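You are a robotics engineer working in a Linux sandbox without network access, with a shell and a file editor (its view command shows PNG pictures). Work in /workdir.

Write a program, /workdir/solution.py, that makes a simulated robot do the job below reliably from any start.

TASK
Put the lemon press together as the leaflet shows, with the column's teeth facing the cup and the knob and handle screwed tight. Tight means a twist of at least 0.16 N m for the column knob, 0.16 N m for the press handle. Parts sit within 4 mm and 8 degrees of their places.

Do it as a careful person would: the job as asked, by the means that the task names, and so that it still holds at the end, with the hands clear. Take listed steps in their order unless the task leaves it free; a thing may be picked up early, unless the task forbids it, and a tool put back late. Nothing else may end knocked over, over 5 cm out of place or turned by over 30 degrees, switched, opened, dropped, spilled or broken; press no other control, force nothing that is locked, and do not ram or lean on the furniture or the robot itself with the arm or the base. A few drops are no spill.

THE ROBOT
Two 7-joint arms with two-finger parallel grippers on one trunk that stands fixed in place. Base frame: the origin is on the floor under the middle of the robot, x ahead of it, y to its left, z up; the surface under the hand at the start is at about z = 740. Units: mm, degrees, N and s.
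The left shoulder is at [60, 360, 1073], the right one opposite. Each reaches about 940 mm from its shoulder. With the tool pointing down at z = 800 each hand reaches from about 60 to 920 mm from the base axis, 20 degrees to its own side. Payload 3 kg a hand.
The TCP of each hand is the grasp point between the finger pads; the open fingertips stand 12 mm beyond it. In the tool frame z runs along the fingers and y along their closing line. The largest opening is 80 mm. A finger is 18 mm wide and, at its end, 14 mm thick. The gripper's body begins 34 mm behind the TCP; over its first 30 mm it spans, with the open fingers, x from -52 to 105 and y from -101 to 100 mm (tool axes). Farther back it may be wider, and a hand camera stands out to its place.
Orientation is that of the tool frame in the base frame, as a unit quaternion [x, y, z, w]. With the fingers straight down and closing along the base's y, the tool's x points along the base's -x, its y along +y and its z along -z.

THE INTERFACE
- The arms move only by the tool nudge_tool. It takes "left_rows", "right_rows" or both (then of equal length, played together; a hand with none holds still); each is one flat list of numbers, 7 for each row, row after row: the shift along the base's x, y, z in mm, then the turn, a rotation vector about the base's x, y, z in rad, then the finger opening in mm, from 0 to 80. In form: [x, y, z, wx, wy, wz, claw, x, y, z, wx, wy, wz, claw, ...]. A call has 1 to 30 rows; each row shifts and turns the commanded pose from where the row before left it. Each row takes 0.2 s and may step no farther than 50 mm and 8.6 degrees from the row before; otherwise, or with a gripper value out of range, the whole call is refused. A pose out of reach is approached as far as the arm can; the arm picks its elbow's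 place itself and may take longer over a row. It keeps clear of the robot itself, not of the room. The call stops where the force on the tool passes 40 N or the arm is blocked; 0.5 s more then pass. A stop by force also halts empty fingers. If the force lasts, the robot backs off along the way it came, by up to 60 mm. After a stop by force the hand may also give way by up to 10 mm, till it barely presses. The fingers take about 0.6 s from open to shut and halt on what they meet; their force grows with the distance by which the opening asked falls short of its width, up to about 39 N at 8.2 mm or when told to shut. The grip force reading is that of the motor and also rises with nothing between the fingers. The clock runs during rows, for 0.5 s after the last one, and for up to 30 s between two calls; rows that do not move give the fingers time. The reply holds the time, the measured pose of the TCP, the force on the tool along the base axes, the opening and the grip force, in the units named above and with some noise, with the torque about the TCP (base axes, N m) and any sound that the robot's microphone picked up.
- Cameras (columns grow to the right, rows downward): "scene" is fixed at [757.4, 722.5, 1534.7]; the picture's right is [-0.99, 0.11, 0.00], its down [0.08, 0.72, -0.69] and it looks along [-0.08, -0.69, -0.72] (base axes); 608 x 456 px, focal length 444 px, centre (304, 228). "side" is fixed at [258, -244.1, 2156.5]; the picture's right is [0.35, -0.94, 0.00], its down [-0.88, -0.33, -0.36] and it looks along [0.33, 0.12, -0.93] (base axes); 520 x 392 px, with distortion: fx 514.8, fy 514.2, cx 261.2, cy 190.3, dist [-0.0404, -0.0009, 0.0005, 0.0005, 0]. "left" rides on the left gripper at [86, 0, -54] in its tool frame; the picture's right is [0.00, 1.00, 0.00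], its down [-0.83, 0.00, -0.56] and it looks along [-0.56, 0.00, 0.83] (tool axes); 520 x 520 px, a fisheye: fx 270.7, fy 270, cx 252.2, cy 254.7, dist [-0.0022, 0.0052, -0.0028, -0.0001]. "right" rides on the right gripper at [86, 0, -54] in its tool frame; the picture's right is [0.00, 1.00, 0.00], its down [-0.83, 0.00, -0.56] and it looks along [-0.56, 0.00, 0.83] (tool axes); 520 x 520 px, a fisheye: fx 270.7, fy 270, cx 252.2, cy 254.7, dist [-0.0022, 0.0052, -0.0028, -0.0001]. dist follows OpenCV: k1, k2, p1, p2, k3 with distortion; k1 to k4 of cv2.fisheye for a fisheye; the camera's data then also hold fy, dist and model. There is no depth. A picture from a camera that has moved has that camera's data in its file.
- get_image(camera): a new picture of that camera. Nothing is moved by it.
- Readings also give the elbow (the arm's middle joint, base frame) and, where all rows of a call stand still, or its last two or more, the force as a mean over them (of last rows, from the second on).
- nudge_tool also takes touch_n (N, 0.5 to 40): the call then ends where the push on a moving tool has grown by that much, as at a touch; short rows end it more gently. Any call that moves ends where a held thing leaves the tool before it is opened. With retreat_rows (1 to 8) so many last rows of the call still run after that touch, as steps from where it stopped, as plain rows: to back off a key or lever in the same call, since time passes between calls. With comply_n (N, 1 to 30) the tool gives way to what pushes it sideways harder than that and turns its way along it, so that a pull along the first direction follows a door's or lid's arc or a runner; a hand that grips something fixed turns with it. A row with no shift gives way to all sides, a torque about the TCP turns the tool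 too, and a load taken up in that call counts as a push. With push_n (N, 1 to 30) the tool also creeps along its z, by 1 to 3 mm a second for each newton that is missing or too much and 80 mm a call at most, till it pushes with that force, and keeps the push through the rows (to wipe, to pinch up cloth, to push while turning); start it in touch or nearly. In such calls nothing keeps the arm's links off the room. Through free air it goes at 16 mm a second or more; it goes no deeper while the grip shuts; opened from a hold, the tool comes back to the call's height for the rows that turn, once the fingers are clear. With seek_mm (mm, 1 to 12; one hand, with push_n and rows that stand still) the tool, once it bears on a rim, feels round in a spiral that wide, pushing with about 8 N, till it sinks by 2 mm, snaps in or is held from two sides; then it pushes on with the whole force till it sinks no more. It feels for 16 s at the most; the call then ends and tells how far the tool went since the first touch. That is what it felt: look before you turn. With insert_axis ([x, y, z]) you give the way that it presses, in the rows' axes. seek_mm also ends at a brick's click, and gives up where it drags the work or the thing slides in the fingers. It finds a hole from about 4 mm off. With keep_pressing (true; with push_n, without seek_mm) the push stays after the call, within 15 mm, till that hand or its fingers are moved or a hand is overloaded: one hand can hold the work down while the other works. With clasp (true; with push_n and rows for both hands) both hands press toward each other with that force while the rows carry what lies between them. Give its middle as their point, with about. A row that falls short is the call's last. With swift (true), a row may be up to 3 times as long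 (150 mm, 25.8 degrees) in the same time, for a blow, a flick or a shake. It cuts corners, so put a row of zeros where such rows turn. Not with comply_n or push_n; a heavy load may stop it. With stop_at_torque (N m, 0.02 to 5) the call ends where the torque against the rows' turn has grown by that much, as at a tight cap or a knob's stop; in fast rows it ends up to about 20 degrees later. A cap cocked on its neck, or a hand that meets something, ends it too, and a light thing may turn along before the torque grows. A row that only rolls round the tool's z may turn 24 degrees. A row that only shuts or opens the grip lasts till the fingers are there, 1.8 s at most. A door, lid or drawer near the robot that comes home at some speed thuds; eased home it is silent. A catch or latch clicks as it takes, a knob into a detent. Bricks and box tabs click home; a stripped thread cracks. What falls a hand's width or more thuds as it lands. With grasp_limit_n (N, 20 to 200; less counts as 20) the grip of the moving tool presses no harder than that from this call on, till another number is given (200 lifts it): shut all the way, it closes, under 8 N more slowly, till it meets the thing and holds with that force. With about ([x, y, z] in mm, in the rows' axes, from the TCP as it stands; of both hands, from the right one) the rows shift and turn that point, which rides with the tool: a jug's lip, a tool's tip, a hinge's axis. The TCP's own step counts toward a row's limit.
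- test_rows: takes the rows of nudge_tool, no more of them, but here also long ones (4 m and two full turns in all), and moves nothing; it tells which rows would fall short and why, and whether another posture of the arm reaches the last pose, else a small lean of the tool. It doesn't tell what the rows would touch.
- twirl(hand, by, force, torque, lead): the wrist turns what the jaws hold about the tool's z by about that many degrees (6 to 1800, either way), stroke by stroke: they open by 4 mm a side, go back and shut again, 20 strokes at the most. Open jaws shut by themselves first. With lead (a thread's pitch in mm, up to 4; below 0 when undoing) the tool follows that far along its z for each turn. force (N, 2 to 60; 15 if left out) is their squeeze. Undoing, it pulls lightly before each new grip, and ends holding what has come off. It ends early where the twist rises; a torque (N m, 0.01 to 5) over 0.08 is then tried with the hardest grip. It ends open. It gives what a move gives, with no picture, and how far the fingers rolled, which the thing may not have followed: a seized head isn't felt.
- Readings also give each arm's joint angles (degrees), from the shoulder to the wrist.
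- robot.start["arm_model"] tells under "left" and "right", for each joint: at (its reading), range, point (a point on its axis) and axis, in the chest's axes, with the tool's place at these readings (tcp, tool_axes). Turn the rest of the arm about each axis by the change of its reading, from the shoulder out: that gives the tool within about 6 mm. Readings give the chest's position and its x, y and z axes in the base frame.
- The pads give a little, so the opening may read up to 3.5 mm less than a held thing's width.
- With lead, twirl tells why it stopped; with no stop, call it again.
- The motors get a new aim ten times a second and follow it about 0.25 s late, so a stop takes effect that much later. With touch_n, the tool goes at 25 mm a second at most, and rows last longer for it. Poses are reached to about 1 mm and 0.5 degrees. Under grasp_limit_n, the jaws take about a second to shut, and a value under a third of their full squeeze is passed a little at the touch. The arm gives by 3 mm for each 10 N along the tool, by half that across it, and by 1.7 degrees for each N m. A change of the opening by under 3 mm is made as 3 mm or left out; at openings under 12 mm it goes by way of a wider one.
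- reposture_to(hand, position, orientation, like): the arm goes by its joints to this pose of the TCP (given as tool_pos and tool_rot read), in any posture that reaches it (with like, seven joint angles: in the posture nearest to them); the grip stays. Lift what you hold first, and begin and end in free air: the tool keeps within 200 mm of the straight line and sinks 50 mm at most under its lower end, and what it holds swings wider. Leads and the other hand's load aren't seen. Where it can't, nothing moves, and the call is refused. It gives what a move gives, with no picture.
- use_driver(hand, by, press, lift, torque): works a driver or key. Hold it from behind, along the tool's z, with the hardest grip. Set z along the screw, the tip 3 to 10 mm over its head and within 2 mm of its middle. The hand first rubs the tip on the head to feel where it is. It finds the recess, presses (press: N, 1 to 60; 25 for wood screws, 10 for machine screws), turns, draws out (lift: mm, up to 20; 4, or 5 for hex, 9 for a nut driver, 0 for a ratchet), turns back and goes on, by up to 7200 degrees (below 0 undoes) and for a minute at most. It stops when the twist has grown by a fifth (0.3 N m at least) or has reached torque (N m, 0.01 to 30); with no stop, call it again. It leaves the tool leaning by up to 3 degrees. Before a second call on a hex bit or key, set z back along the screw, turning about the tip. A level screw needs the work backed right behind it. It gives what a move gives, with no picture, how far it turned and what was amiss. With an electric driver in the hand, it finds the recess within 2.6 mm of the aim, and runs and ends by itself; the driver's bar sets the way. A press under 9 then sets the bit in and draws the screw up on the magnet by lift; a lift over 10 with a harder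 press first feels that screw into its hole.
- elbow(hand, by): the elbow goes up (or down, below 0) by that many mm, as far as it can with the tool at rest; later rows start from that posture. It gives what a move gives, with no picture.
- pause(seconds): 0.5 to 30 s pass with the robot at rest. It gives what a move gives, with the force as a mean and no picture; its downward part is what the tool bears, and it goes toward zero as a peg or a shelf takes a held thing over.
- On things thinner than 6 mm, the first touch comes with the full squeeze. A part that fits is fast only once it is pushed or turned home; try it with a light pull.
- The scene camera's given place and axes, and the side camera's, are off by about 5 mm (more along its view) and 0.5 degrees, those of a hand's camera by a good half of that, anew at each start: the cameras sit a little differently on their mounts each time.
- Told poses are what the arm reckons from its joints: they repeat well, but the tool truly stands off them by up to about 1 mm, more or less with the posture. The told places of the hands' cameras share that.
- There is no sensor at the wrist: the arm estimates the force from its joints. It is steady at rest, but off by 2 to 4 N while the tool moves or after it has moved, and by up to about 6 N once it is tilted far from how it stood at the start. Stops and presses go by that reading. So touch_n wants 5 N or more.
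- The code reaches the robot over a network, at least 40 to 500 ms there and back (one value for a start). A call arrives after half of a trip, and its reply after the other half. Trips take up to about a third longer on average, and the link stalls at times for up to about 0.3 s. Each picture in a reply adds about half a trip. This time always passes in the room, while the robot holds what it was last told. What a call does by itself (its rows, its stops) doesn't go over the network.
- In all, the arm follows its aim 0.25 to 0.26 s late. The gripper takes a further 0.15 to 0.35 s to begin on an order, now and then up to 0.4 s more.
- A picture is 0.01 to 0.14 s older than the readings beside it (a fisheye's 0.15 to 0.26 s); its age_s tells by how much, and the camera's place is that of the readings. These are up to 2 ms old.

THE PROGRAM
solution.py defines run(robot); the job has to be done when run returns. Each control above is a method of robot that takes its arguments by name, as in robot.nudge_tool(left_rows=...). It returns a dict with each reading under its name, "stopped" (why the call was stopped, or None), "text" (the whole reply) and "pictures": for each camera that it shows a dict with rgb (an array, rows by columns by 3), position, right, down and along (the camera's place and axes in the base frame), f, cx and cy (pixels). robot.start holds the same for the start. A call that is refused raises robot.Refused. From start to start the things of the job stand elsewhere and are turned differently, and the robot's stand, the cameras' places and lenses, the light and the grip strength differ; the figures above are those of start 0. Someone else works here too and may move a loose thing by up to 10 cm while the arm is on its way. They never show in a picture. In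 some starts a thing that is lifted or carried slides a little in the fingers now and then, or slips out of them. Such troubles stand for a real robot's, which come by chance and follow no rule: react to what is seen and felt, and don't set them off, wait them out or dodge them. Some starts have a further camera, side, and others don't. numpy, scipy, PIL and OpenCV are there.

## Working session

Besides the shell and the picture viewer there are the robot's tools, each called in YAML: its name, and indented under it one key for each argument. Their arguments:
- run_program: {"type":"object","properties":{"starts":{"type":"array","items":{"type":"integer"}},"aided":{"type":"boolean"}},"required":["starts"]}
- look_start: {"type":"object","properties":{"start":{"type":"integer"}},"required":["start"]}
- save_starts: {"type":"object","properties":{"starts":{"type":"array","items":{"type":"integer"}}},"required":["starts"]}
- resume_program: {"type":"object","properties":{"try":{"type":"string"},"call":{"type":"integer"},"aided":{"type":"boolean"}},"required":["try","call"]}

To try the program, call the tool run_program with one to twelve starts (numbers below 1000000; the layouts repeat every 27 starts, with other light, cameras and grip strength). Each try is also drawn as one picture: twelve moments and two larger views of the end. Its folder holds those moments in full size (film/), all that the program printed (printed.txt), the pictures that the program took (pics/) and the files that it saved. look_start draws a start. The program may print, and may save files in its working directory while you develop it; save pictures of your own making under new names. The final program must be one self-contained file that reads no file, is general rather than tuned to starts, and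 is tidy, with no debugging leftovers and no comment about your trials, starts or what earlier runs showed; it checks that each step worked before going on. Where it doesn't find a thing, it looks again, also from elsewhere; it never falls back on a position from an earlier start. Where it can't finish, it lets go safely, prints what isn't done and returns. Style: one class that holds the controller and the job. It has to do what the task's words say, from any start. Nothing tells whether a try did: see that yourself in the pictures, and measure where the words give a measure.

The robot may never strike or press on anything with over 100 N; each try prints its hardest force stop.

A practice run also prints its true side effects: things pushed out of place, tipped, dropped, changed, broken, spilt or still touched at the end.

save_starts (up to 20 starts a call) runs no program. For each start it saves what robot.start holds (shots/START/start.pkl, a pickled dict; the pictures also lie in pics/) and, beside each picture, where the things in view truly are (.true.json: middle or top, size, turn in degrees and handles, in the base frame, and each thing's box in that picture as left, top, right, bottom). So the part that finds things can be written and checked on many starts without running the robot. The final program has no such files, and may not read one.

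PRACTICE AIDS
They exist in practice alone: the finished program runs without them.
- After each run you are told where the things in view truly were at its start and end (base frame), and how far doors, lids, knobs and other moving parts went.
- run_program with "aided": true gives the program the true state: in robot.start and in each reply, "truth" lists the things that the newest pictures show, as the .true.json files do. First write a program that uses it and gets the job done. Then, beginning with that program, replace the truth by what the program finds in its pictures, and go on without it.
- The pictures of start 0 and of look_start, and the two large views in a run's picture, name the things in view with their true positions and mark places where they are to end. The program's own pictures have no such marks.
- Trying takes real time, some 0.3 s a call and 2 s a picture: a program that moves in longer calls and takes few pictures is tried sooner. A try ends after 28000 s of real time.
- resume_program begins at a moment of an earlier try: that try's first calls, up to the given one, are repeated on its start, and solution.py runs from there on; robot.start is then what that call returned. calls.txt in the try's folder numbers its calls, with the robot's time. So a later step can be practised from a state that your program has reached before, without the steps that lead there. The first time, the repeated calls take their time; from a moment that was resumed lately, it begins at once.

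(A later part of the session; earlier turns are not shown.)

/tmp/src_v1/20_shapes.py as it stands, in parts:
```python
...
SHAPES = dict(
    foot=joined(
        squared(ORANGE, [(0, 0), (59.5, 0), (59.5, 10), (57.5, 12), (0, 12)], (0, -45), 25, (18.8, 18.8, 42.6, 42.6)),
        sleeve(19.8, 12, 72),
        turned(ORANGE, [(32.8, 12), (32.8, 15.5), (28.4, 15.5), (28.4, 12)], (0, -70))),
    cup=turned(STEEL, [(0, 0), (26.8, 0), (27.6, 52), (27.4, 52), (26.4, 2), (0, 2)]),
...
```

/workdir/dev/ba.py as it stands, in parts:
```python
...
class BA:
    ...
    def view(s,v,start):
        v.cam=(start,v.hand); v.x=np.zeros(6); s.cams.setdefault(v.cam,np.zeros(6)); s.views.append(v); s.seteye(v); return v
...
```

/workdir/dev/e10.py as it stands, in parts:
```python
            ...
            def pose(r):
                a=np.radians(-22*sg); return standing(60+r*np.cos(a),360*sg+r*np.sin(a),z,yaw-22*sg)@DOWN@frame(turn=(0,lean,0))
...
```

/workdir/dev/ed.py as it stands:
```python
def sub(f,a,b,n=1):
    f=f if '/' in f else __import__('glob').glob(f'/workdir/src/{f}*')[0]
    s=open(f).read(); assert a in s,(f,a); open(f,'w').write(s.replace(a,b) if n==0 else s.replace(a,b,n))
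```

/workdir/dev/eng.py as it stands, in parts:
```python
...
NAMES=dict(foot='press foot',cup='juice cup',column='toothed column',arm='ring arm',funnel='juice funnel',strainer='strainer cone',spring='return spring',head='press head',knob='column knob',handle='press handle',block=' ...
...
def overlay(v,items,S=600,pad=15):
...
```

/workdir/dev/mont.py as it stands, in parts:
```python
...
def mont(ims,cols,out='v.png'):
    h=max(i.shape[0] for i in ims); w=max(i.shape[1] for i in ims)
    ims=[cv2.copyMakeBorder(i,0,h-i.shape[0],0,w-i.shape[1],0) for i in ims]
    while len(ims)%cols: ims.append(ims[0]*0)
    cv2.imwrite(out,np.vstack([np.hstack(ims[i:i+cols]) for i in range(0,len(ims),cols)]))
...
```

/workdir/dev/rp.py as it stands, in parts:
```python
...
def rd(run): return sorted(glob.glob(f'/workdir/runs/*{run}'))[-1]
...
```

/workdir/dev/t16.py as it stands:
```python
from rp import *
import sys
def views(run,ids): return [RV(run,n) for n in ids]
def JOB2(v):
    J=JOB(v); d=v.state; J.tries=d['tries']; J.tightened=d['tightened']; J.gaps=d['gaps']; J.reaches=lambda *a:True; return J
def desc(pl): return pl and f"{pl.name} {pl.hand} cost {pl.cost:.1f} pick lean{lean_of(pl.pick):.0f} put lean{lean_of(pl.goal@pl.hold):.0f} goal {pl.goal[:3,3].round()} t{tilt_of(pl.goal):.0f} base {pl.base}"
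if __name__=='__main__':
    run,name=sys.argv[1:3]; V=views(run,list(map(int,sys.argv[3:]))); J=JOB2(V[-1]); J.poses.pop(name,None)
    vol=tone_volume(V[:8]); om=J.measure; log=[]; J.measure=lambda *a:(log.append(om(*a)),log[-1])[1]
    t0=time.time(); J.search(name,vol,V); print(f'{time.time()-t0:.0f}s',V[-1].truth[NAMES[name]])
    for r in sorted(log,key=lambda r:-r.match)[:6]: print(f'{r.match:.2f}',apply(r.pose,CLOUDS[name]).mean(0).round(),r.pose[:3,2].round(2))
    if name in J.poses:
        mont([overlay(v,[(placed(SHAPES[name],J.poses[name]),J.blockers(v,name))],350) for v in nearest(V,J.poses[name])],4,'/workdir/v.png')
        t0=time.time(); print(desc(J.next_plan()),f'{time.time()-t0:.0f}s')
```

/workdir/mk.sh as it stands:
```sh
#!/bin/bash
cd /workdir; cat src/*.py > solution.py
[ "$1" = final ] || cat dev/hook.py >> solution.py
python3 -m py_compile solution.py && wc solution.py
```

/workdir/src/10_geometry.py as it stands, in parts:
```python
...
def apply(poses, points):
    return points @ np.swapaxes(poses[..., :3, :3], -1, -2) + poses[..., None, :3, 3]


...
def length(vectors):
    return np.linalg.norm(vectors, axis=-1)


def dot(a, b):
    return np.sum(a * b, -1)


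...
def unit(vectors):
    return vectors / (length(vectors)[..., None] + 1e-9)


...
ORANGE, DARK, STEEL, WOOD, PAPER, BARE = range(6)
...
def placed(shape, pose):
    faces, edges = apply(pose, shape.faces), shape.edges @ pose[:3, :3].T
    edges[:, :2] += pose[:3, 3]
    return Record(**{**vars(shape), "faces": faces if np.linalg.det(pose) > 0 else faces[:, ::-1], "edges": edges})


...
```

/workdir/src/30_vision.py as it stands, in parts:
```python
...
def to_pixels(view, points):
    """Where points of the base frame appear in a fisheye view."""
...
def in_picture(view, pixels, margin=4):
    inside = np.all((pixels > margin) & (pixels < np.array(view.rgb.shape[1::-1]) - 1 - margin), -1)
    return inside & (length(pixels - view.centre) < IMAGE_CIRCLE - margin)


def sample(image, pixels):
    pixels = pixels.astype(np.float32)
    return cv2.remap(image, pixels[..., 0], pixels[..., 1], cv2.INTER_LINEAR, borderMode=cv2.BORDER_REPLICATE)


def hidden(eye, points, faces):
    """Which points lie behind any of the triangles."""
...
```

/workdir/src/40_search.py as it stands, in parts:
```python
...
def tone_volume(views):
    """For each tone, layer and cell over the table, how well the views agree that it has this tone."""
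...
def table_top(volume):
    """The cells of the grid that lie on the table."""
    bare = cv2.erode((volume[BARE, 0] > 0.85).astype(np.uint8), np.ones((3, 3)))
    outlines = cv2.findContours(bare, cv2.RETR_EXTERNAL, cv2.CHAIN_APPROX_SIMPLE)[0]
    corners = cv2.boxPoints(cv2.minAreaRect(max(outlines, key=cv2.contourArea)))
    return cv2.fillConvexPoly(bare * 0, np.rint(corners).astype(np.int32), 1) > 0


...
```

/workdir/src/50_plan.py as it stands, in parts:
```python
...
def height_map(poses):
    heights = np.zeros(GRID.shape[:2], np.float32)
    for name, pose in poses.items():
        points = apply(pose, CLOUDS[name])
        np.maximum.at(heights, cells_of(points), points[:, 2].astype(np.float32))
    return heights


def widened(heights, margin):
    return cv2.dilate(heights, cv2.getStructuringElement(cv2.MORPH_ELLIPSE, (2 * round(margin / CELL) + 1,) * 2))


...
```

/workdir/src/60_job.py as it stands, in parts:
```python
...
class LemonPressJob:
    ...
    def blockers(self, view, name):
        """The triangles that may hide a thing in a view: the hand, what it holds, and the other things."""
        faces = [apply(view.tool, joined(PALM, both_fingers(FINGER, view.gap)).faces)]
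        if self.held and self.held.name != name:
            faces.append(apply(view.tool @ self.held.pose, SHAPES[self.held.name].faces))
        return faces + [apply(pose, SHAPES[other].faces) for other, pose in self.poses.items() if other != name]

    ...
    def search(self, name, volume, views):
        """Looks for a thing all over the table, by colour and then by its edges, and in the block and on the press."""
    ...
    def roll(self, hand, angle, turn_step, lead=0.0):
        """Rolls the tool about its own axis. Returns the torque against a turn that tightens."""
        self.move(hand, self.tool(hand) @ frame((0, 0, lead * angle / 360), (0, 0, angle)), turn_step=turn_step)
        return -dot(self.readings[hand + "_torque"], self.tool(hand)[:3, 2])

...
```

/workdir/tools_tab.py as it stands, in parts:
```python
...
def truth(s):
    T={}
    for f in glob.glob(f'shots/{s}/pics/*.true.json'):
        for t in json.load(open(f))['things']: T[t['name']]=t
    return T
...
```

```bash
cd /workdir; sed -n 351,700p src/60_job.py
```

```text
    def grips(self, name, hand, poses, upright=False):
        """The best holds in which a hand can take a part from among these things, and what each costs."""
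        spec = PARTS[name]
        picks = poses[name] @ spec.holds[(lean_of(spec.holds) < 1) | (not upright)]
        cost = np.zeros(len(picks))
        if spec.is_round and not upright:                       # at a stretch, the fingers' very ends will do
            short = picks.copy()
            short[:, :2, 3] -= 12 * picks[:, :2, 2]
            picks, cost = np.concatenate([picks, short]), np.r_[cost, cost + 3]
        lifts = np.maximum(TABLE + 2 - lowest(picks, FINGERTIPS), 0)
        picks[:, 2, 3] += lifts
        cost = cost + lifts / 3 + reach_cost(hand, picks, 60)
        usable = np.isfinite(cost) & (lifts < 9) & (abs(picks[:, 2, 1]) < 0.25) & (lean_of(picks) < 52)
        groups = body_points(hand, picks[usable], spec.opening)
        cost = cost[usable] + crowding(groups, self.obstacles(without(poses, name)))
        cost[np.isinf(crowding(groups[1:], height_map({name: poses[name]})))] = np.inf
        best = np.argsort(cost)[:min(40, np.sum(cost < TOO_HARD))]
        return inverse(poses[name]) @ picks[usable][best], cost[best]

    def grasp_cost(self, name, poses):
        return min(self.grips(name, hand, poses)[1].min(initial=np.inf) for hand in HANDS)

    def plans(self, name, goals, poses, prices=0.0, base=None, held=None):
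        """Ways to bring a part to one of the goals with one grasp, or with the one that it is held in; cheapest first."""
        spec, heights = PARTS[name], self.obstacles(without(poses, name))
        rise = spec.entry - spec.let_go + 20 if base else 40
        plans = []
        for hand in [held.hand] if held else HANDS:
            holds, cost = (inverse(held.pose)[None], 0) if held else self.grips(name, hand, poses, base and name in SCREWED)
            puts = goals[:, None] @ holds
            rolling = abs(posture(hand, puts).roll - posture(hand, poses[name] @ holds).roll) / 300
            cost = cost + np.reshape(prices, (-1, 1)) + rolling + reach_cost(hand, puts, rise)
            best = np.unravel_index(np.argsort(cost, None)[:min(400, np.isfinite(cost).sum())], cost.shape)
            cost = cost[best] + crowding(body_points(hand, puts[best], spec.width + 8), heights)
            plans += [Record(name=name, hand=hand, pick=poses[name] @ holds[j], hold=holds[j], goal=goals[i], base=base,
                             rise=rise, cost=total) for i, j, total in zip(*best, cost) if np.isfinite(total)]
        return sorted(plans, key=lambda plan: plan.cost)

    def seating_plans(self, name, poses):
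        spec = PARTS[name]
        goals = seat_of(name, poses) @ frame((0, 0, spec.let_go)) @ spins(name, 15)
        return self.plans(name, goals, poses, base=spec.base)

    def aside_plans(self, name, for_part=None):
        """Ways to set a part on a free spot from which it can be seated, and where it is out of another's way."""
        others = without(self.poses, name)
        pose = self.tool(self.held.hand) @ self.held.pose if self.held else self.poses[name]
        taken = height_map(others) + height_map({"foot": self.site}) + ~self.table > 0
        spots = lattice(range(580, 800, 25), range(-350, 476, 25), [0] if PARTS[name].is_round else range(0, 360, 45))
        room = room_about(apply(spots, CLOUDS[name][::20]), taken)
        reach = np.min([length(spots[:, :2, 3] - SHOULDERS[hand][:2]) for hand in HANDS], 0)
        ranks = np.where(room > 15, 4 * ramp(room, 70, 15) + 4 * ramp(reach, 680, 800), np.inf)
        ranks += length(spots[:, :2, 3] - pose[:2, 3]) / 200
        ways = (spins(name, 30)[:, None] @ stances(name, pose)).reshape(-1, 4, 4)
        goals, prices = np.zeros((0, 4, 4)), []
        while len(goals) < 24 * len(ways) and np.isfinite(ranks.min()):
            index = ranks.argmin()
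            there, options = {**others, name: spots[index]}, spots[index] @ ways
            price = ranks[index]
            if for_part and self.grasp_cost(for_part, without(there, *self.movable_things(name, for_part))) > HARD:
                price += 30
            if name != "foot":
                price += cheapest(self.seating_plans(name, at_turn_of(name, there, self.site)), 30)
            lying, aslant = options[:, 2, 2] < 0.75, options[:, 2, 2] < 0.99
            prices.extend(price + 4 * aslant + lying * (20 + 10 * options[:, 0, 2]))
            goals = np.concatenate([goals, options])
            ranks[length(spots[:, :2, 3] - spots[index, :2, 3]) + 40 * length(spots[:, 0, :2] - spots[index, 0, :2]) < 55] = np.inf
        prices = np.where(room_about(apply(goals, CLOUDS[name][::20]), taken) > 12, prices, np.inf)
        return self.plans(name, goals, {**others, name: pose}, prices, held=self.held)

    def feasible(self, plans):
        """The first of the plans that the robot's own reckoning agrees with. Many tries call for another way."""
        if plans and self.tries[plans[0].name] > 2:
            plans = plans[7 * (self.tries[plans[0].name] - 2):] or plans
        for plan in plans[:3] + plans[3:120:6]:
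            put = plan.goal @ plan.hold
            level = max(plan.pick[2, 3] + 50, put[2, 3] + plan.rise)
            over = [shifted(pose, z=level - pose[2, 3]) for pose in (plan.pick, put)]
            if self.reaches(plan.hand, [over[0], plan.pick, *over, put]):
                return plan
        return None

    def movable_things(self, *apart_from):
        names = self.loose_parts() + ["foot"] * (not self.fitted)
        return [name for name in names if name not in apart_from]

    def hindrances(self, name):
        """What had best be moved before a part is grasped."""
        near = sorted(self.movable_things(name), key=lambda other: length((self.poses[other] - self.poses[name])[:2, 3]))
        best, least = (), self.grasp_cost(name, self.poses)
        for group in (group for count in (1, 2, 3) for group in itertools.combinations(near[:5], count)):
            bother = sum(DETOUR[other] for other in group) / 3
            cost = bother + self.grasp_cost(name, without(self.poses, *group)) if bother < least else np.inf
            best, least = (group, cost) if cost < least else (best, least)
        return sorted(best, key=lambda other: self.grasp_cost(other, self.poses) + DETOUR[other] / 3)

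    def clearing_plan(self, name):
        """The move that frees the way to a part, if it needs one."""
        return next(filter(None, (self.feasible(self.aside_plans(other, name)) for other in self.hindrances(name))), None)

    def crossed_by(self, sites):
        """For each site of the foot, which of the loose parts are in its way."""
        loose = [name for name in self.loose_parts() if name not in self.riders["block"]]
        rooms = [room_about(apply(sites, FOOTPRINT), height_map({name: self.poses[name]}) > 0) for name in loose]
        return [list(itertools.compress(loose, room < 14)) for room in np.transpose(rooms)]

    def site_cost(self, site, in_the_way):
        """What it would cost to bring the foot to a site and to build the press there."""
        poses = without(self.poses, *in_the_way)
        cost = 0 if np.allclose(site, poses["foot"]) else cheapest(self.plans("foot", site[None], poses), np.inf) / 2
        for name in STEPS[1:]:
            if name in poses:
                cost += cheapest(self.seating_plans(name, at_turn_of(name, poses, site)), DETOUR[name])
        return cost

    def choose_site(self):
        """Where both hands can best work on the foot."""
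        sites = np.concatenate([[self.poses["foot"]], lattice(range(590, 800, 22), range(-154, 199, 22), range(0, 360, 20))])
        outlines, crossed = apply(sites, FOOTPRINT), [[]] + self.crossed_by(sites[1:])
        price = 1 + length(outlines - outlines[0]).mean(1) / 60 + [6 * len(names) for names in crossed]
        fixed = without(self.poses, *(name for name in STEPS if name not in self.riders["block"]))
        price[room_about(outlines, height_map(fixed) + ~self.table > 0) < 12] = np.inf
        price[0] = 0
        ranks = price.copy()
        for name in STEPS[1:]:
            spec = PARTS[name]
            goals = (sites @ spec.seat)[:, None, None] @ spins(name, 90)[:, None]
            costs = [np.full(len(sites), DETOUR[name])]
            for hand in HANDS:
                holds, cost = self.grips(name, hand, self.poses, name in SCREWED)
                costs.append((cost[:8] + reach_cost(hand, goals @ holds[:8], spec.entry + 20)).min((1, 2), initial=np.inf))
            ranks += np.min(costs, 0)
        over_stud = (sites @ PARTS["handle"].seat)[:, None] @ grasps((0, 0, 100), SQUARE, 0)
        ranks += np.minimum(*(reach_cost(hand, over_stud, 40).min(1) for hand in HANDS))
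        ranks[0] = 0 if np.isfinite(ranks[0]) else np.inf
        options = []
        for _ in range(16):
            index = ranks.argmin()
            options.append((price[index] + self.site_cost(sites[index], crossed[index]), index))
            ranks[length(outlines - outlines[index]).mean(1) < 28 * (index > 0) + 1e-6] = np.inf
        return sites[min(options)[1]]

    def preparations(self):
        """The moves that come before the next step: fetching what would be out of reach, and placing the foot."""
        if self.site is None:
            self.site = self.choose_site()
        if self.fitted or length(apply(self.site, FOOTPRINT) - apply(self.poses["foot"], FOOTPRINT)).mean() < 14:
            self.site = self.poses["foot"]
        in_the_way = [] if self.site is self.poses["foot"] else self.crossed_by(self.site[None])[0]
        for name in self.loose_parts():
            alone = at_turn_of(name, without(self.poses, *self.movable_things(name)), self.site)
            if name in in_the_way or name != self.loose_parts()[0] and self.grasp_cost(name, alone) > HARD:
                yield self.clearing_plan(name) or self.feasible(self.aside_plans(name))
        if self.site is not self.poses["foot"] and not in_the_way:
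            yield self.feasible(self.plans("foot", self.site[None], self.poses)) or self.clearing_plan("foot")
        self.site = self.poses["foot"]

    def next_plan(self):
        """The move that is due, going by where everything now is."""
        if self.held:
            return self.feasible(self.aside_plans(self.held.name))
        name = self.loose_parts()[0]
        over_it = [other for other in STEPS[STEPS.index(name):] if other in self.fitted and other != "spring"]
        if over_it:
            return self.feasible(self.aside_plans(over_it[-1]))
        plan = next(filter(None, self.preparations()), None)
        plan = plan or self.clearing_plan(name) or self.feasible(self.seating_plans(name, self.poses))
        if not plan and name == "column":                       # it stands safest in the foot, till it is turned there
            turned_seats = seat_of(name, self.poses) @ np.array([standing(0, 0, 0, yaw) for yaw in SQUARE])
            plan = self.feasible(self.plans(name, turned_seats, self.poses, base="foot"))
        return plan or self.feasible(self.aside_plans(name))

    # ------------------------------------------------------------ handling

    def grasp(self, plan):
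        """Shuts the fingers on a part, after a look at its neighbours and a close look at it."""
        name, hand, spec = plan.name, plan.hand, PARTS[plan.name]
        self.gaps[hand] = spec.opening
        self.go(hand, shifted(plan.pick, z=55), stay_up=True)
        self.watch(self.look(hand))
        self.go(hand, shifted(plan.pick, z=55))
        if self.locate(name, [self.look(hand)], (4, 0.3, 0.3, 3), 20) < GOOD_MATCH:
            self.forget(name)
            raise InterruptedError(f"the {name} is not where it was")
        pick = self.poses[name] @ plan.hold
        if length((pick - plan.pick)[:3, 3]) > 25 or length(turn_of(inverse(pick) @ plan.pick)) > 25:
            raise InterruptedError(f"the {name} stands otherwise than was thought")
        self.settle(hand, shifted(pick, z=30))
        self.move(hand, pick, 5, touch_n=8)
        if self.tool(hand)[2, 3] < pick[2, 3] + 3:
            self.settle(hand, pick, 2)
            self.set_gap(hand, 0)
        if abs(self.readings[hand + "_finger_gap"] - spec.width) > 4:
            self.set_gap(hand, spec.opening)
            self.move(hand, shifted(pick, z=55), 9)
            self.forget(name)
            raise InterruptedError(f"the fingers missed the {name}")

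    def lift(self, plan):
        """Takes the grasped part up a little, off its thread if need be, and looks how it sits in the fingers."""
        name, hand = plan.name, plan.hand
        on_thread = name in SCREWED and self.in_place(name, above=10)
        in_hand = inverse(self.tool(hand)) @ self.poses.pop(name)
        self.held = Record(name=name, hand=hand, pose=shifted(in_hand, y=-(in_hand @ plan.hold)[1, 3]), match=0.65)
        for riders in self.riders.values():
            riders.pop(name, None)
        if on_thread:
            self.unscrew(name, hand)
        self.move(hand, shifted(self.tool(hand), z=45 if name == "column" else 22), 6)
        self.locate_held([self.look(hand)])

    def lower(self, plan):
        """Brings the held part down on its base, or on the table, feeling about if it does not go all the way.

        Returns the pose in which it should come to rest.
        """
        name, hand, base, spec = plan.name, plan.hand, plan.base, PARTS[plan.name]
        rise, depth = (spec.entry - spec.let_go + 7, 3) if base else (10 if name == "foot" else 25, 14)
        on_base = inverse(self.poses[base]) @ plan.goal if base else None

        def goal():
            return self.poses[base] @ on_base if base else plan.goal

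        def tool_at(*offset):
            return shifted(goal(), *offset) @ inverse(self.held.pose)

        def is_down():
            return (self.tool(hand) @ self.held.pose - goal())[2, 3] < spec.slack

        views = self.look_about(hand, tool_at(0, 0, rise)) if base else []
        for offset in PROBES:
            self.go(hand, tool_at(0, 0, rise + 8))
            views.append(self.look(hand))
            self.locate_held(views)
            if base and self.locate(base, views, (1.5, 0.8, 0.7, 1.2)) < POOR_MATCH:
                raise InterruptedError(f"the {base} is not where it was")
            self.settle(hand, tool_at(*offset, rise), 4 if base else 1)
            self.move(hand, tool_at(*offset, -depth), 4, touch_n=24 if name == "foot" else 7)
            if not is_down():
                self.locate_held([self.look(hand)])
            if is_down():
                return shifted(goal(), z=-spec.let_go) if base else self.tool(hand) @ self.held.pose
            self.move(hand, tool_at(*offset, rise), 6)
            views = []
        raise InterruptedError(f"the {name} does not go down")

    def release(self, hand, gap):
        """Opens the fingers by stages: a sudden release may jolt the press."""
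        grip = self.readings[hand + "_finger_gap"]
        for stage in (grip - 2, grip + 1, gap):
            self.set_gap(hand, max(stage, 0))

    def let_go(self):
        """Opens the fingers a little and draws the hand up."""
        (name, hand), self.held = (self.held.name, self.held.hand), None
        self.release(hand, max(self.readings[hand + "_finger_gap"], PARTS[name].width) + 9)
        self.move(hand, shifted(self.tool(hand), z=45), 9)

    def roll(self, hand, angle, turn_step, lead=0.0):
        """Rolls the tool about its own axis. Returns the torque against a turn that tightens."""
        self.move(hand, self.tool(hand) @ frame((0, 0, lead * angle / 360), (0, 0, angle)), turn_step=turn_step)
        return -dot(self.readings[hand + "_torque"], self.tool(hand)[:3, 2])

    def screw_down(self, name, hand):
        """Runs the knob or the handle down its thread by half turns, till the pads slip on it.

        The torque reading is rough, so the twist is the mean over two strokes, less that of the first, free ones.
        """
        torques = []
        for _ in range(22):
            self.roll(hand, posture(hand, self.tool(hand)).roll - 90, 8)
            self.set_gap(hand, 0)
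            torques.append(np.mean([self.roll(hand, 30, 7, PITCH) for _ in range(6)]))
            self.roll(hand, -2, 2)
            if len(torques) > 6 and np.mean(torques[-2:]) - np.mean(torques[:5]) >= TIGHT:
                self.tightened.add(name)
                return
            self.release(hand, PARTS[name].width + 12)

    def unscrew(self, name, hand):
        self.tightened.discard(name)
        for _ in range(5):
            if "come off" in (self.call("twirl", hand=hand, by=-900, force=60, lead=-PITCH) or ""):
                return
        self.let_go()
        raise RuntimeError(f"the {name} has to come off again, but does not")

    def carry_out(self, plan):
        """Moves a part as planned, and looks where it then is."""
        name, hand = plan.name, plan.hand
        if not self.held:
            self.grasp(plan)
            self.lift(plan)
        pose = self.lower(plan)
        if plan.base and name in SCREWED:
            self.screw_down(name, hand)
        self.let_go()
        self.put(name, pose)
        views = self.look_about(hand, self.tool(hand)) + (self.look_round_press(hand) if plan.base else [])
        self.park(hand)
        if self.locate(name, views, (1.5, 1.5, 2, 2), 16) < GOOD_MATCH:
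            self.forget(name)
            raise InterruptedError(f"the {name} is not where it was put")
        if plan.base:
            self.take_stock(views)

    # ------------------------------------------------------------ the job

    def assemble(self):
        unsure = True
        while self.loose_parts():
            if unsure and not self.held:
                self.survey()
                unsure = False
                continue
            plan = self.next_plan()
            if not plan or self.tries[plan.name] >= MOST_TRIES:
                raise RuntimeError(f"there is no way to fit the {self.loose_parts()[0]}")
            self.tries[plan.name] += 1
            try:
                self.carry_out(plan)
            except InterruptedError as trouble:
                print(f"Looking again: {trouble}.")
                unsure = True
                if not self.held:
                    self.park(plan.hand)

    def run(self):
        try:
            self.assemble()
            print("The press is put together.")
        except (RuntimeError, self.robot.Refused) as trouble:
            print(f"Stopped: {trouble}. Not fitted: {', '.join(self.loose_parts())}.")
        with contextlib.suppress(InterruptedError):
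            if self.held:
                self.move(self.held.hand, shifted(self.tool(self.held.hand), z=-350), 4, touch_n=8)
                self.let_go()
        for hand in HANDS:
            self.park(hand)


def run(robot):
    LemonPressJob(robot).run()
```

```bash
cd /workdir; cat dev/hook.py dev/rp.py dev/ed.py lg.sh at.sh
```

```text
# ================= DEV HOOK
import pickle as _pk, time as _time, traceback as _tb, copy as _copy
_NAMES=dict(foot='press foot',cup='juice cup',column='toothed column',arm='ring arm',funnel='juice funnel',strainer='strainer cone',spring='return spring',head='press head',knob='column knob',handle='press handle',block='drying block',leaflet='press leaflet')
_OFF={'foot':(0,45),'arm':(0,49),'funnel':(-11.5,0),'head':(-10.5,43.5)}
_S=Record(f=None,depth=0,n=0,truth={},job=None,short=[])
def _log(t):
    if _S.f is None: _S.f=open('log.txt','w')
    _S.f.write(f"{_S.n:4d} {_S.job.readings['clock']:6.1f} "+'  '*_S.depth+t+'\n'); _S.f.flush()
def _p(p): return f"({p[0,3]:.1f},{p[1,3]:.1f},{p[2,3]:.1f} y{yaw_of(p):.1f} t{tilt_of(p):.1f})"
def _tp(p):
    q=p@inverse(DOWN); return f"({p[0,3]:.1f},{p[1,3]:.1f},{p[2,3]:.1f} y{yaw_of(q):.1f} t{tilt_of(q):.1f})"
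def _a(a):
    if isinstance(a,np.ndarray): return (_p(a) if a[2,2]>0 else _tp(a)) if a.shape==(4,4) else 'arr'
    if isinstance(a,Record):
        if hasattr(a,'hold'): return f"<{a.name} {a.hand} cost {a.cost:.1f} goal{_p(a.goal)} hold{_tp(a.hold)}>"
        if hasattr(a,'rgb'): return f'v{a.id}'
        if hasattr(a,'match'): return f"m{a.match:.2f} s{a.seen:.2f}"+(_p(a.pose) if hasattr(a,'pose') else '')
        return 'rec'
    if isinstance(a,(list,tuple)): return '['+' '.join(_a(x) for x in a[:8])+']'
    if isinstance(a,dict): return 'dict'
    if isinstance(a,float): return f'{a:.2f}'
    return str(a)
def _err(n,p):
    t=_S.truth.get(_NAMES[n])
    if not t: return ''
    tp=standing(*t['centre'][:2],t['foot_top_z'][0],t['yaw'])@frame((*_OFF.get(n,(0,0)),0))
    c=CLOUDS[n]; mid=apply(p,((c.min(0)+c.max(0))/2)[None])[0]; w=apply(p,c)
    e=mid-t['centre']
    return f" ERR({e[0]:.1f},{e[1]:.1f},{w[:,2].min()-t['foot_top_z'][0]:.1f} y{wrapped(yaw_of(p)-t['yaw']):.0f}) truetilt {t['tilt']} z{t['foot_top_z'][0]}"
def _wrap(name,quiet=False):
    if not hasattr(LemonPressJob,name): return
    f=getattr(LemonPressJob,name)
    def g(self,*a,**k):
        head=name+' '+' '.join(_a(x) for x in a)+' '.join(f' {x}={_a(y)}' for x,y in k.items())
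        if not quiet: _log('> '+head)
        _S.depth+=1; t0=_time.process_time()
        try: r=f(self,*a,**k)
        except (InterruptedError,RuntimeError) as e:
            if not hasattr(e,'logged'): e.logged=1; _log(f'!! {e}'); _S.short.append(f'!!@{_S.n}')
            raise
        finally: _S.depth-=1
        extra=''
        if name in('locate','search') and a[0] in self.poses: extra=_p(self.poses[a[0]])+_err(a[0],self.poses[a[0]])
        if name=='locate_held' and self.held:
            p=self.tool(self.held.hand)@self.held.pose; extra=f"inhand {self.held.pose[:3,3].round(1)} world"+_p(p)+_err(self.held.name,p)
        if name=='take_stock': extra=' '.join(self.fitted)
        if name=='next_plan' and r and not r.base: _S.short.append(f"aside:{r.name}")
        dt=_time.process_time()-t0
        _log(('' if quiet else '< ')+(head if quiet else name)+' = '+_a(r)+' '+extra+(f' cpu{dt:.0f}' if dt>3 else ''))
        return r
    setattr(LemonPressJob,name,g)
for _n in 'survey carry_out grasp lift lower screw_down unscrew let_go park watch take_stock'.split(): _wrap(_n)
for _n in 'locate locate_held search choose_site next_plan feasible hindrances find_on_press find_in_block find_teeth'.split(): _wrap(_n,True)
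_roll=LemonPressJob.roll
def _r(self,hand,angle,*a):
    r=_roll(self,hand,angle,*a); t=_S.truth.get(_NAMES[self.held.name])
    if angle==-2 and t: _log(f"stroke true {t['centre']} y{t['yaw']} t{t['tilt']}")
    return r
LemonPressJob.roll=_r
_fit=fit
def fit(sights,axes,spread,reach):
    r=_fit(sights,axes,spread,reach)
    if not _S.mute: m=inverse(axes)@r.motion@axes; _log(f"  fit m{r.match:.2f} s{r.seen:.2f} d{m[:3,3].round(1)} r{turn_of(m).round(1)}")
    return r
_S.mute=False
def _muted(name):
    f=getattr(LemonPressJob,name)
    def g(self,*a,**k):
        was=_S.mute; _S.mute=True
        try: return f(self,*a,**k)
        finally: _S.mute=was
    setattr(LemonPressJob,name,g)
_muted('search'); _muted('find_on_press')
_S.was=None
def _jolt():
    J=_S.job
    if 'strainer' not in J.fitted or _NAMES['strainer'] not in _S.truth: _S.was=None; return
    f,t=_S.truth[_NAMES['funnel']],_S.truth[_NAMES['strainer']]; now=np.array([f['yaw'],t['yaw'],t['tilt']])
    if _S.was is not None and abs(wrapped(now-_S.was)).max()>4: m=f'JOLT@{_S.n}{wrapped(now-_S.was)}'; _S.short.append(m); _log(m)
    _S.was=now
class _Robot:
    def __init__(s,robot): s.r=robot; s.start=robot.start; s.Refused=robot.Refused
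    def __getattr__(s,control):
        def g(**k):
            L=getattr(s.r,control)(**k); _S.n+=1
            for t in L.get('truth') or []: _S.truth[t['name']]=t
            _jolt()
            if control not in('get_image','test_rows'): _S.job.readings.update(L); _logcall(_S.job,control,k,L['stopped'],L)
            return L
        return g
def _logcall(self,control,k,r,L):
    if control!='get_image':
        h='left' if 'left_rows' in k or k.get('hand')=='left' else 'right' if 'right_rows' in k or k.get('hand')=='right' else (self.held.hand if self.held else 'left')
        o={x:y for x,y in k.items() if not x.endswith('_rows') and x!='hand'}
        sound=' '.join(l for l in L['text'].split('\n') if 'sound' in l or 'hear' in l)
        _log(f". {control[:5]} {h[0]} {_tp(self.tool(h))} g{L[h+'_finger_gap']}/{L[h+'_grip_force']:.0f} F{L[h+'_wrist_force']} T{L[h+'_torque']} E{[int(x) for x in L[h+'_elbow'][1:]]} Q{[int(x) for x in L[h+'_joint angles'][:6]]} q7={L[h+'_joint angles'][6]} {o or ''} {'STOP '+r if r else ''} {sound}"+(' TXT '+L['text'].split('\n')[0] if control=='twirl' else ''))
        if r and 'as much as was asked' not in r and 'left the tool' not in r and control!='twirl': _S.short.append(f'STOP@{_S.n}:'+r.split('): ')[-1][:26])
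_look=LemonPressJob.look
def _l(self,hand):
    v=_look(self,hand); v.id=_S.n
    _pk.dump(dict(view={**vars(v),'rgb':v.rgb.astype(np.uint8)},poses=self.poses,held=self.held,mounts=self.mounts,riders=self.riders,truth=dict(_S.truth),table=self.table,site=self.site,tries=self.tries,tightened=self.tightened,gaps=self.gaps),open(f'v{v.id:04d}.pkl','wb'))
    return v
LemonPressJob.look=_l
def run(robot):
    J=_S.job=LemonPressJob(_Robot(robot)); t0=_time.time()
    if 'PREP' in globals(): PREP(J)
    try: J.run()
    except Exception: print(_tb.format_exc()[-900:])
    bad=_S.short
    print(f"calls {_S.n} wall {_time.time()-t0:.0f}s",' | '.join(bad)[:700])
from eng import *
import time
np.set_printoptions(suppress=True,precision=2,linewidth=200)
def rd(run): return sorted(glob.glob(f'/workdir/runs/*{run}'))[-1]
def RV(run,n):
    d=load(f'{rd(run)}/v{n:04d}.pkl'); v=Record(**d['view']); v.rgb=v.rgb.astype(np.float32); v.id=f'{run[-7:]},{n}'; v.state=d; v.truth=d['truth']; return v
def JOB(v):
    J=LemonPressJob(Record(start={})); d=v.state; J.poses=dict(d['poses']); J.held=d['held']; J.mounts=d['mounts']; J.riders=d['riders']; J.fitted=J.riders['foot']; J.table=d['table']; J.site=d['site']; return J
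def show(v,name,pose=None,S=500,pad=15):
    J=JOB(v)
    if pose is None: pose=v.tool@J.held.pose if J.held and J.held.name==name else J.poses[name]
    return overlay(v,[(placed(SHAPES[name],pose),J.blockers(v,name))],S,pad)
if __name__=='__main__':
    ims=[]
    for a in sys.argv[2:]:
        run,n,name=a.split(','); v=RV(run,int(n))
        ims.append(lab(cv2.resize(v.rgb[:,:,::-1].astype(np.uint8),(500,500)),v.id) if name=='raw' else show(v,name))
    mont(ims,int(sys.argv[1]),'/workdir/v.png')
def sub(f,a,b,n=1):
    f=f if '/' in f else __import__('glob').glob(f'/workdir/src/{f}*')[0]
    s=open(f).read(); assert a in s,(f,a); open(f,'w').write(s.replace(a,b) if n==0 else s.replace(a,b,n))
#!/bin/bash
# lg.sh run from to [all]
d=$(ls -d /workdir/runs/*$1* | tail -1)
if [ -n "$4" ]; then awk -v a=$2 -v b=$3 '$1>=a && $1<=b' $d/log.txt; else awk -v a=$2 -v b=$3 '$1>=a && $1<=b' $d/log.txt | grep -v "\. nudge.*q7=[-0-9.]* *$" | grep -v "reposture\|repos \|park\|make_way\|let_go"; fi | sed 's/  */ /g; s/stopped in row/row/; s/the force on the tool changed by as much as was asked.*/TOUCH/; s/\(feasible \[<[^>]*>\).*\(= .*\)/\1 \2/' | sed "s/ E\[[^]]*\] Q\[[^]]*\]//" | cut -c1-${W:-200}
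#!/bin/bash
# at.sh run pattern before after [all] [nth]
d=$(ls -d /workdir/runs/*$1* | tail -1)
n=$(grep "$2" $d/log.txt | sed -n "${6:-1}p" | awk '{print $1}')
/workdir/lg.sh $1 $((n-$3)) $((n+$4)) $5 | grep -v "feasible\|> p\|> lower\|hindr\|2 0.30 0.01"
```

```bash
cd /workdir; ./mk.sh; cat dev/eng.py | head -40; cd dev; cat > t17.py <<'E'
from t16 import *
run,name=sys.argv[1:3]; V=views(run,list(map(int,sys.argv[3:]))); J=JOB2(V[-1]); J.poses.pop(name,None)
print(V[-1].truth[NAMES[name]])
vol=tone_volume(V[:8]); tab=table_top(vol)
ims=[]
for tone,layer in ((STEEL,3),(STEEL,6),(BARE,0),(DARK,3)):
    im=(np.clip(vol[tone,layer],0,1)*255).astype(np.uint8); im=cv2.cvtColor(im,cv2.COLOR_GRAY2BGR)
    c=cv2.findContours(tab.astype(np.uint8),cv2.RETR_EXTERNAL,cv2.CHAIN_APPROX_SIMPLE)[0]; cv2.drawContours(im,c,-1,(0,0,255),1)
    ims.append(cv2.resize(im[::-1,::-1],None,fx=2,fy=2,interpolation=cv2.INTER_NEAREST))
cv2.imwrite('/workdir/v.png',np.vstack([np.hstack(ims[:2]),np.hstack(ims[2:])]))
E
export OMP_NUM_THREADS=1; python3 t17.py 031_start38 cup 100 102 104 106 110 112 114 116
```

```text
 1495  9165 78341 solution.py
import sys,re,glob,pickle,os
sys.path.insert(0,'/workdir/dev'); sys.path.insert(0,'/workdir')
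from mont import *
for f in ('10_geometry','20_shapes','25_consts','30_vision','40_search','50_plan','60_job'): exec(compile(open(f'/workdir/src/{f}.py').read(),f,'exec'))
def parse(path='/workdir/dev/shapes_src.txt'):
    out={}
    for m in re.finditer(r'^(\w+) = (.*?)(?=^\w+ = |\Z)',open(path).read(),re.S|re.M):
        names={}; vals=[]; labs=[]
        def sub(k):
            t=k.group(1)
            if t in names: return f'P[{names[t]}]'
            n,_,v=t.rpartition('='); vals.append(float(v)); labs.append(n)
            if n: names[n]=len(vals)-1
            return f'P[{len(vals)-1}]'
        out[m.group(1)]=Record(code=re.sub(r'\{([^}]*)\}',sub,m.group(2)).strip(),vals=np.array(vals),labs=labs,text=m.group(2))
    return out
def build(s,P=None): return eval(s.code,globals(),{'P':s.vals if P is None else P})
def retext(s):
    it=iter(s.vals); seen=set()
    def sub(k):
        t=k.group(1)
        if t in seen: return k.group(0)
        n,_,v=t.rpartition('='); seen.add(n); return '{'+(n+'=' if n else '')+f'{next(it):.2f}'+'}'
    return re.sub(r'\{([^}]*)\}',sub,s.text)
MOUNT=frame((86.5,0,-54.6)); MOUNT[:3,:3]=np.array([[0,1,0],[-.827,0,-.5622],[-.5622,0,.827]]).T
def mkview(p):
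    told=np.eye(4); told[:3,:3]=np.array([p['right'],p['down'],p['along']]).T; told[:3,3]=p['position']
    tool=np.eye(4); tool[:3,3],tool[:3,:3]=p['tool']
    return Record(rgb=p['rgb'].astype(np.float32),eye=tool@MOUNT,told=told,tool=tool,gap=p['gap'],hand=p['cam'],focal=np.array([p['f'],p['fy']]),centre=np.array([p['cx'],p['cy']]),dist=list(p['dist']),truth={t['name']:t for t in p.get('truth') or []})
def LV(run,n): v=mkview(load(glob.glob(f'/workdir/runs/{run}*/{n:03d}_*.pkl')[0])); v.id=f'{run},{n}'; return v
NAMES=dict(foot='press foot',cup='juice cup',column='toothed column',arm='ring arm',funnel='juice funnel',strainer='strainer cone',spring='return spring',head='press head',knob='column knob',handle='press handle',block='drying block',leaflet='press leaflet')
OFF={'foot':(0,45),'arm':(0,49),'funnel':(-11.5,0),'head':(-10.5,43.5)}
def tpose(n,t): return standing(*t['centre'][:2],t['foot_top_z'][0],t['yaw'])@frame((*OFF.get(n,(0,0)),0))
def hand_faces(v):
    g=v.gap/2
    s=joined(box(0,-11,11,g-1,g+16,-12,13.5),box(0,-11,11,-g-16,-g+1,-12,13.5),box(0,-12,12,g+5,g+28,-40,-8),box(0,-12,12,-g-28,-g-5,-40,-8),box(0,-30,23,-104,104,-50,-35))
    return apply(v.tool,s.faces)
def overlay(v,items,S=600,pad=15):
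    pts=[]
    for shape,bl in items:
{'name': 'juice cup', 'centre': [545.0, -2.0, 767.0], 'size': [56.0, 55.0, 52.0], 'yaw': -98.0, 'tilt': 91, 'foot_top_z': [730.0, 804.0]}
```

View /workdir/v.png

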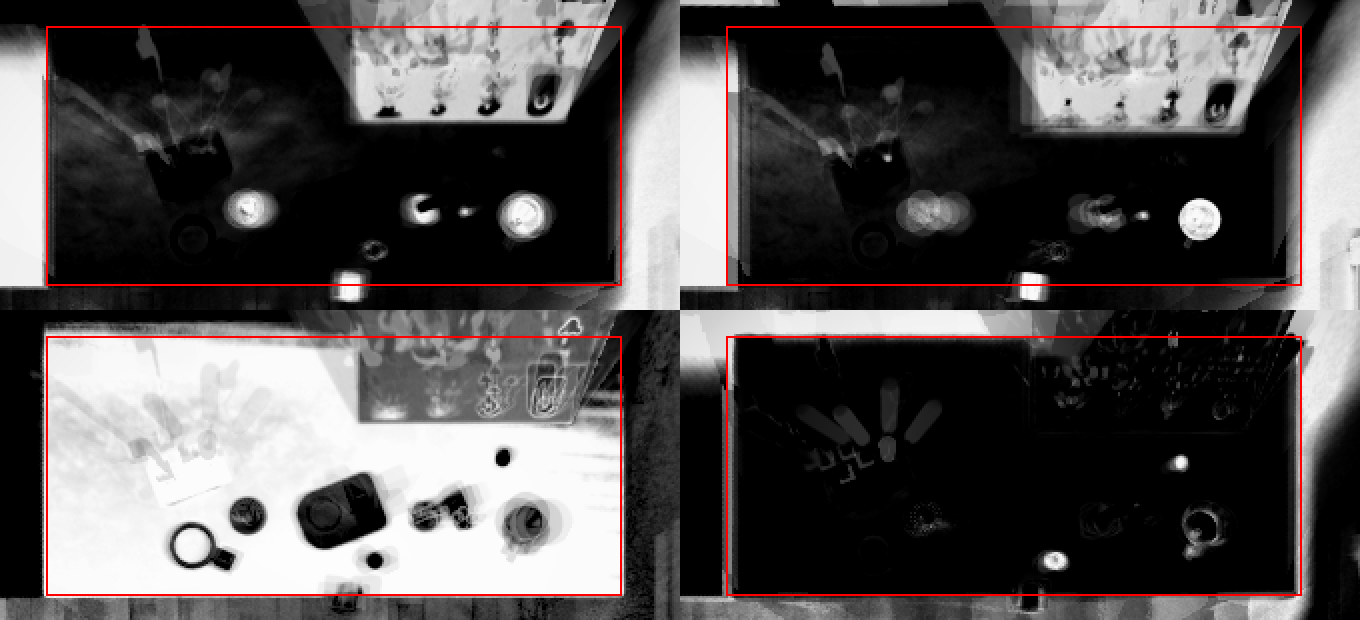

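```bash
cd /workdir/dev; python3 - <<'E'
from ed import sub
sub('60','''        free = (widened(height_map(self.poses), 4) == 0) & (widened(self.table.astype(np.uint8), 32 * bool(handled)) > 0)
''','''        overhang = np.roll(self.table, -8 * bool(handled), 0)
        free = (widened(height_map(self.poses), 4) == 0) & (self.table | overhang)
''')
E
export OMP_NUM_THREADS=1; python3 t16.py 031_start38 cup 100 102 104 106 110 112 114 116
```

```text
3s {'name': 'juice cup', 'centre': [545.0, -2.0, 767.0], 'size': [56.0, 55.0, 52.0], 'yaw': -98.0, 'tilt': 91, 'foot_top_z': [730.0, 804.0]}
0.71 [542.  -2. 767.] [ 0.99 -0.15 -0.03]
0.71 [542.  -2. 767.] [ 0.99 -0.16 -0.02]
0.70 [542.  -2. 767.] [ 0.99 -0.16 -0.03]
0.48 [545.   8. 767.] [-0.16 -0.98 -0.08]
0.45 [545.   7. 767.] [-0.15 -0.99 -0.04]
0.41 [546.   4. 764.] [-0. -0.  1.]
cup right cost 6.6 pick lean20 put lean72 goal [701.  41. 753.] t0 base foot 0s
```

View /workdir/v.png

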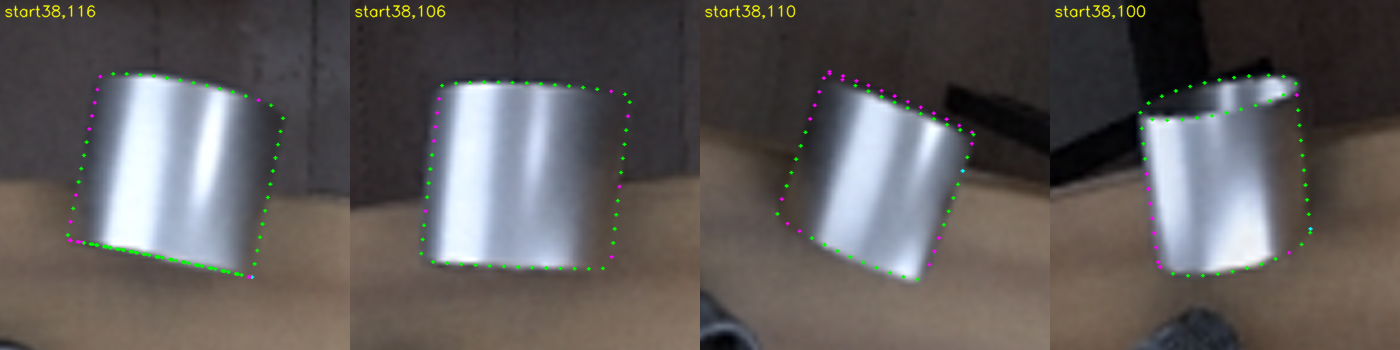

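```bash
cd /workdir/dev; cat > t18.py <<'E'
from t16 import *
def plain(view,pose,z,sign,bl):
    g=np.array([(x,y,z+sign*.5) for x in range(-20,21,4) for y in range(-20,21,4) if x*x+y*y<=400],float)
    pts=apply(pose,g); px=to_pixels(view,pts); seen=in_picture(view,px)&~hidden(view.eye[:3,3],pts,np.concatenate(bl))
    facing=dot(unit(view.eye[:3,3]-pts.mean(0)),sign*pose[:3,2])
    if not seen.all() or facing<0.15: return None
    return round(facing,2),round(float(np.log(sample(view.rgb,px[None])[0].mean(-1)+20).std()),3),int(length(view.eye[:3,3]-pts[0]))
V=views('031_start38',[100,102,104,106,110,112,114,116]); J=JOB2(V[-1]); J.poses.pop('cup',None)
J.search('cup',tone_volume(V),V); p=J.poses['cup']
for v in V: print(v.id,'bottom',plain(v,p,0,-1,J.blockers(v,'cup')),'top',plain(v,p,52,1,J.blockers(v,'cup')))
mont([overlay(v,[(placed(SHAPES['cup'],p),J.blockers(v,'cup'))],340) for v in V],4,'/workdir/v.png')
for run in ('031_start31','031_start27','031_start36','031_start38'):
    ids=sorted(int(f[-8:-4]) for f in glob.glob(rd(run)+'/v*.pkl')); V=views(run,ids[:9]); J=JOB2(V[-1])
    print(run,[plain(v,J.poses['cup'],52,1,J.blockers(v,'cup')) for v in V[:8]])
E
export OMP_NUM_THREADS=1; python3 t18.py
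```

```text
start38,100 bottom (np.float64(0.21), 0.497, 462) top None
start38,102 bottom None top None
start38,104 bottom None top None
start38,106 bottom None top None
start38,110 bottom None top None
start38,112 bottom None top None
start38,114 bottom None top (np.float64(0.3), 0.022, 450)
start38,116 bottom None top None
031_start31 [(np.float64(0.76), 0.126, 437), (np.float64(0.92), 0.309, 362), (np.float64(0.87), 0.125, 390), (np.float64(0.64), 0.118, 522), None, None, None, None]
031_start27 [(np.float64(0.77), 0.076, 378), (np.float64(0.74), 0.126, 402), (np.float64(0.99), 0.133, 304), (np.float64(0.82), 0.097, 362), (np.float64(0.54), 0.169, 647), None, None, (np.float64(0.72), 0.128, 481)]
031_start36 [(np.float64(0.73), 0.11, 498), None, (np.float64(0.77), 0.13, 478), (np.float64(0.95), 0.132, 384), (np.float64(0.78), 0.138, 446), (np.float64(0.7), 0.129, 498), (np.float64(0.82), 0.115, 433), (np.float64(0.98), 0.203, 357)]
031_start38 [(np.float64(0.74), 0.119, 476), (np.float64(0.9), 0.203, 393), (np.float64(0.85), 0.121, 423), (np.float64(0.64), 0.111, 562), None, None, None, None]
```

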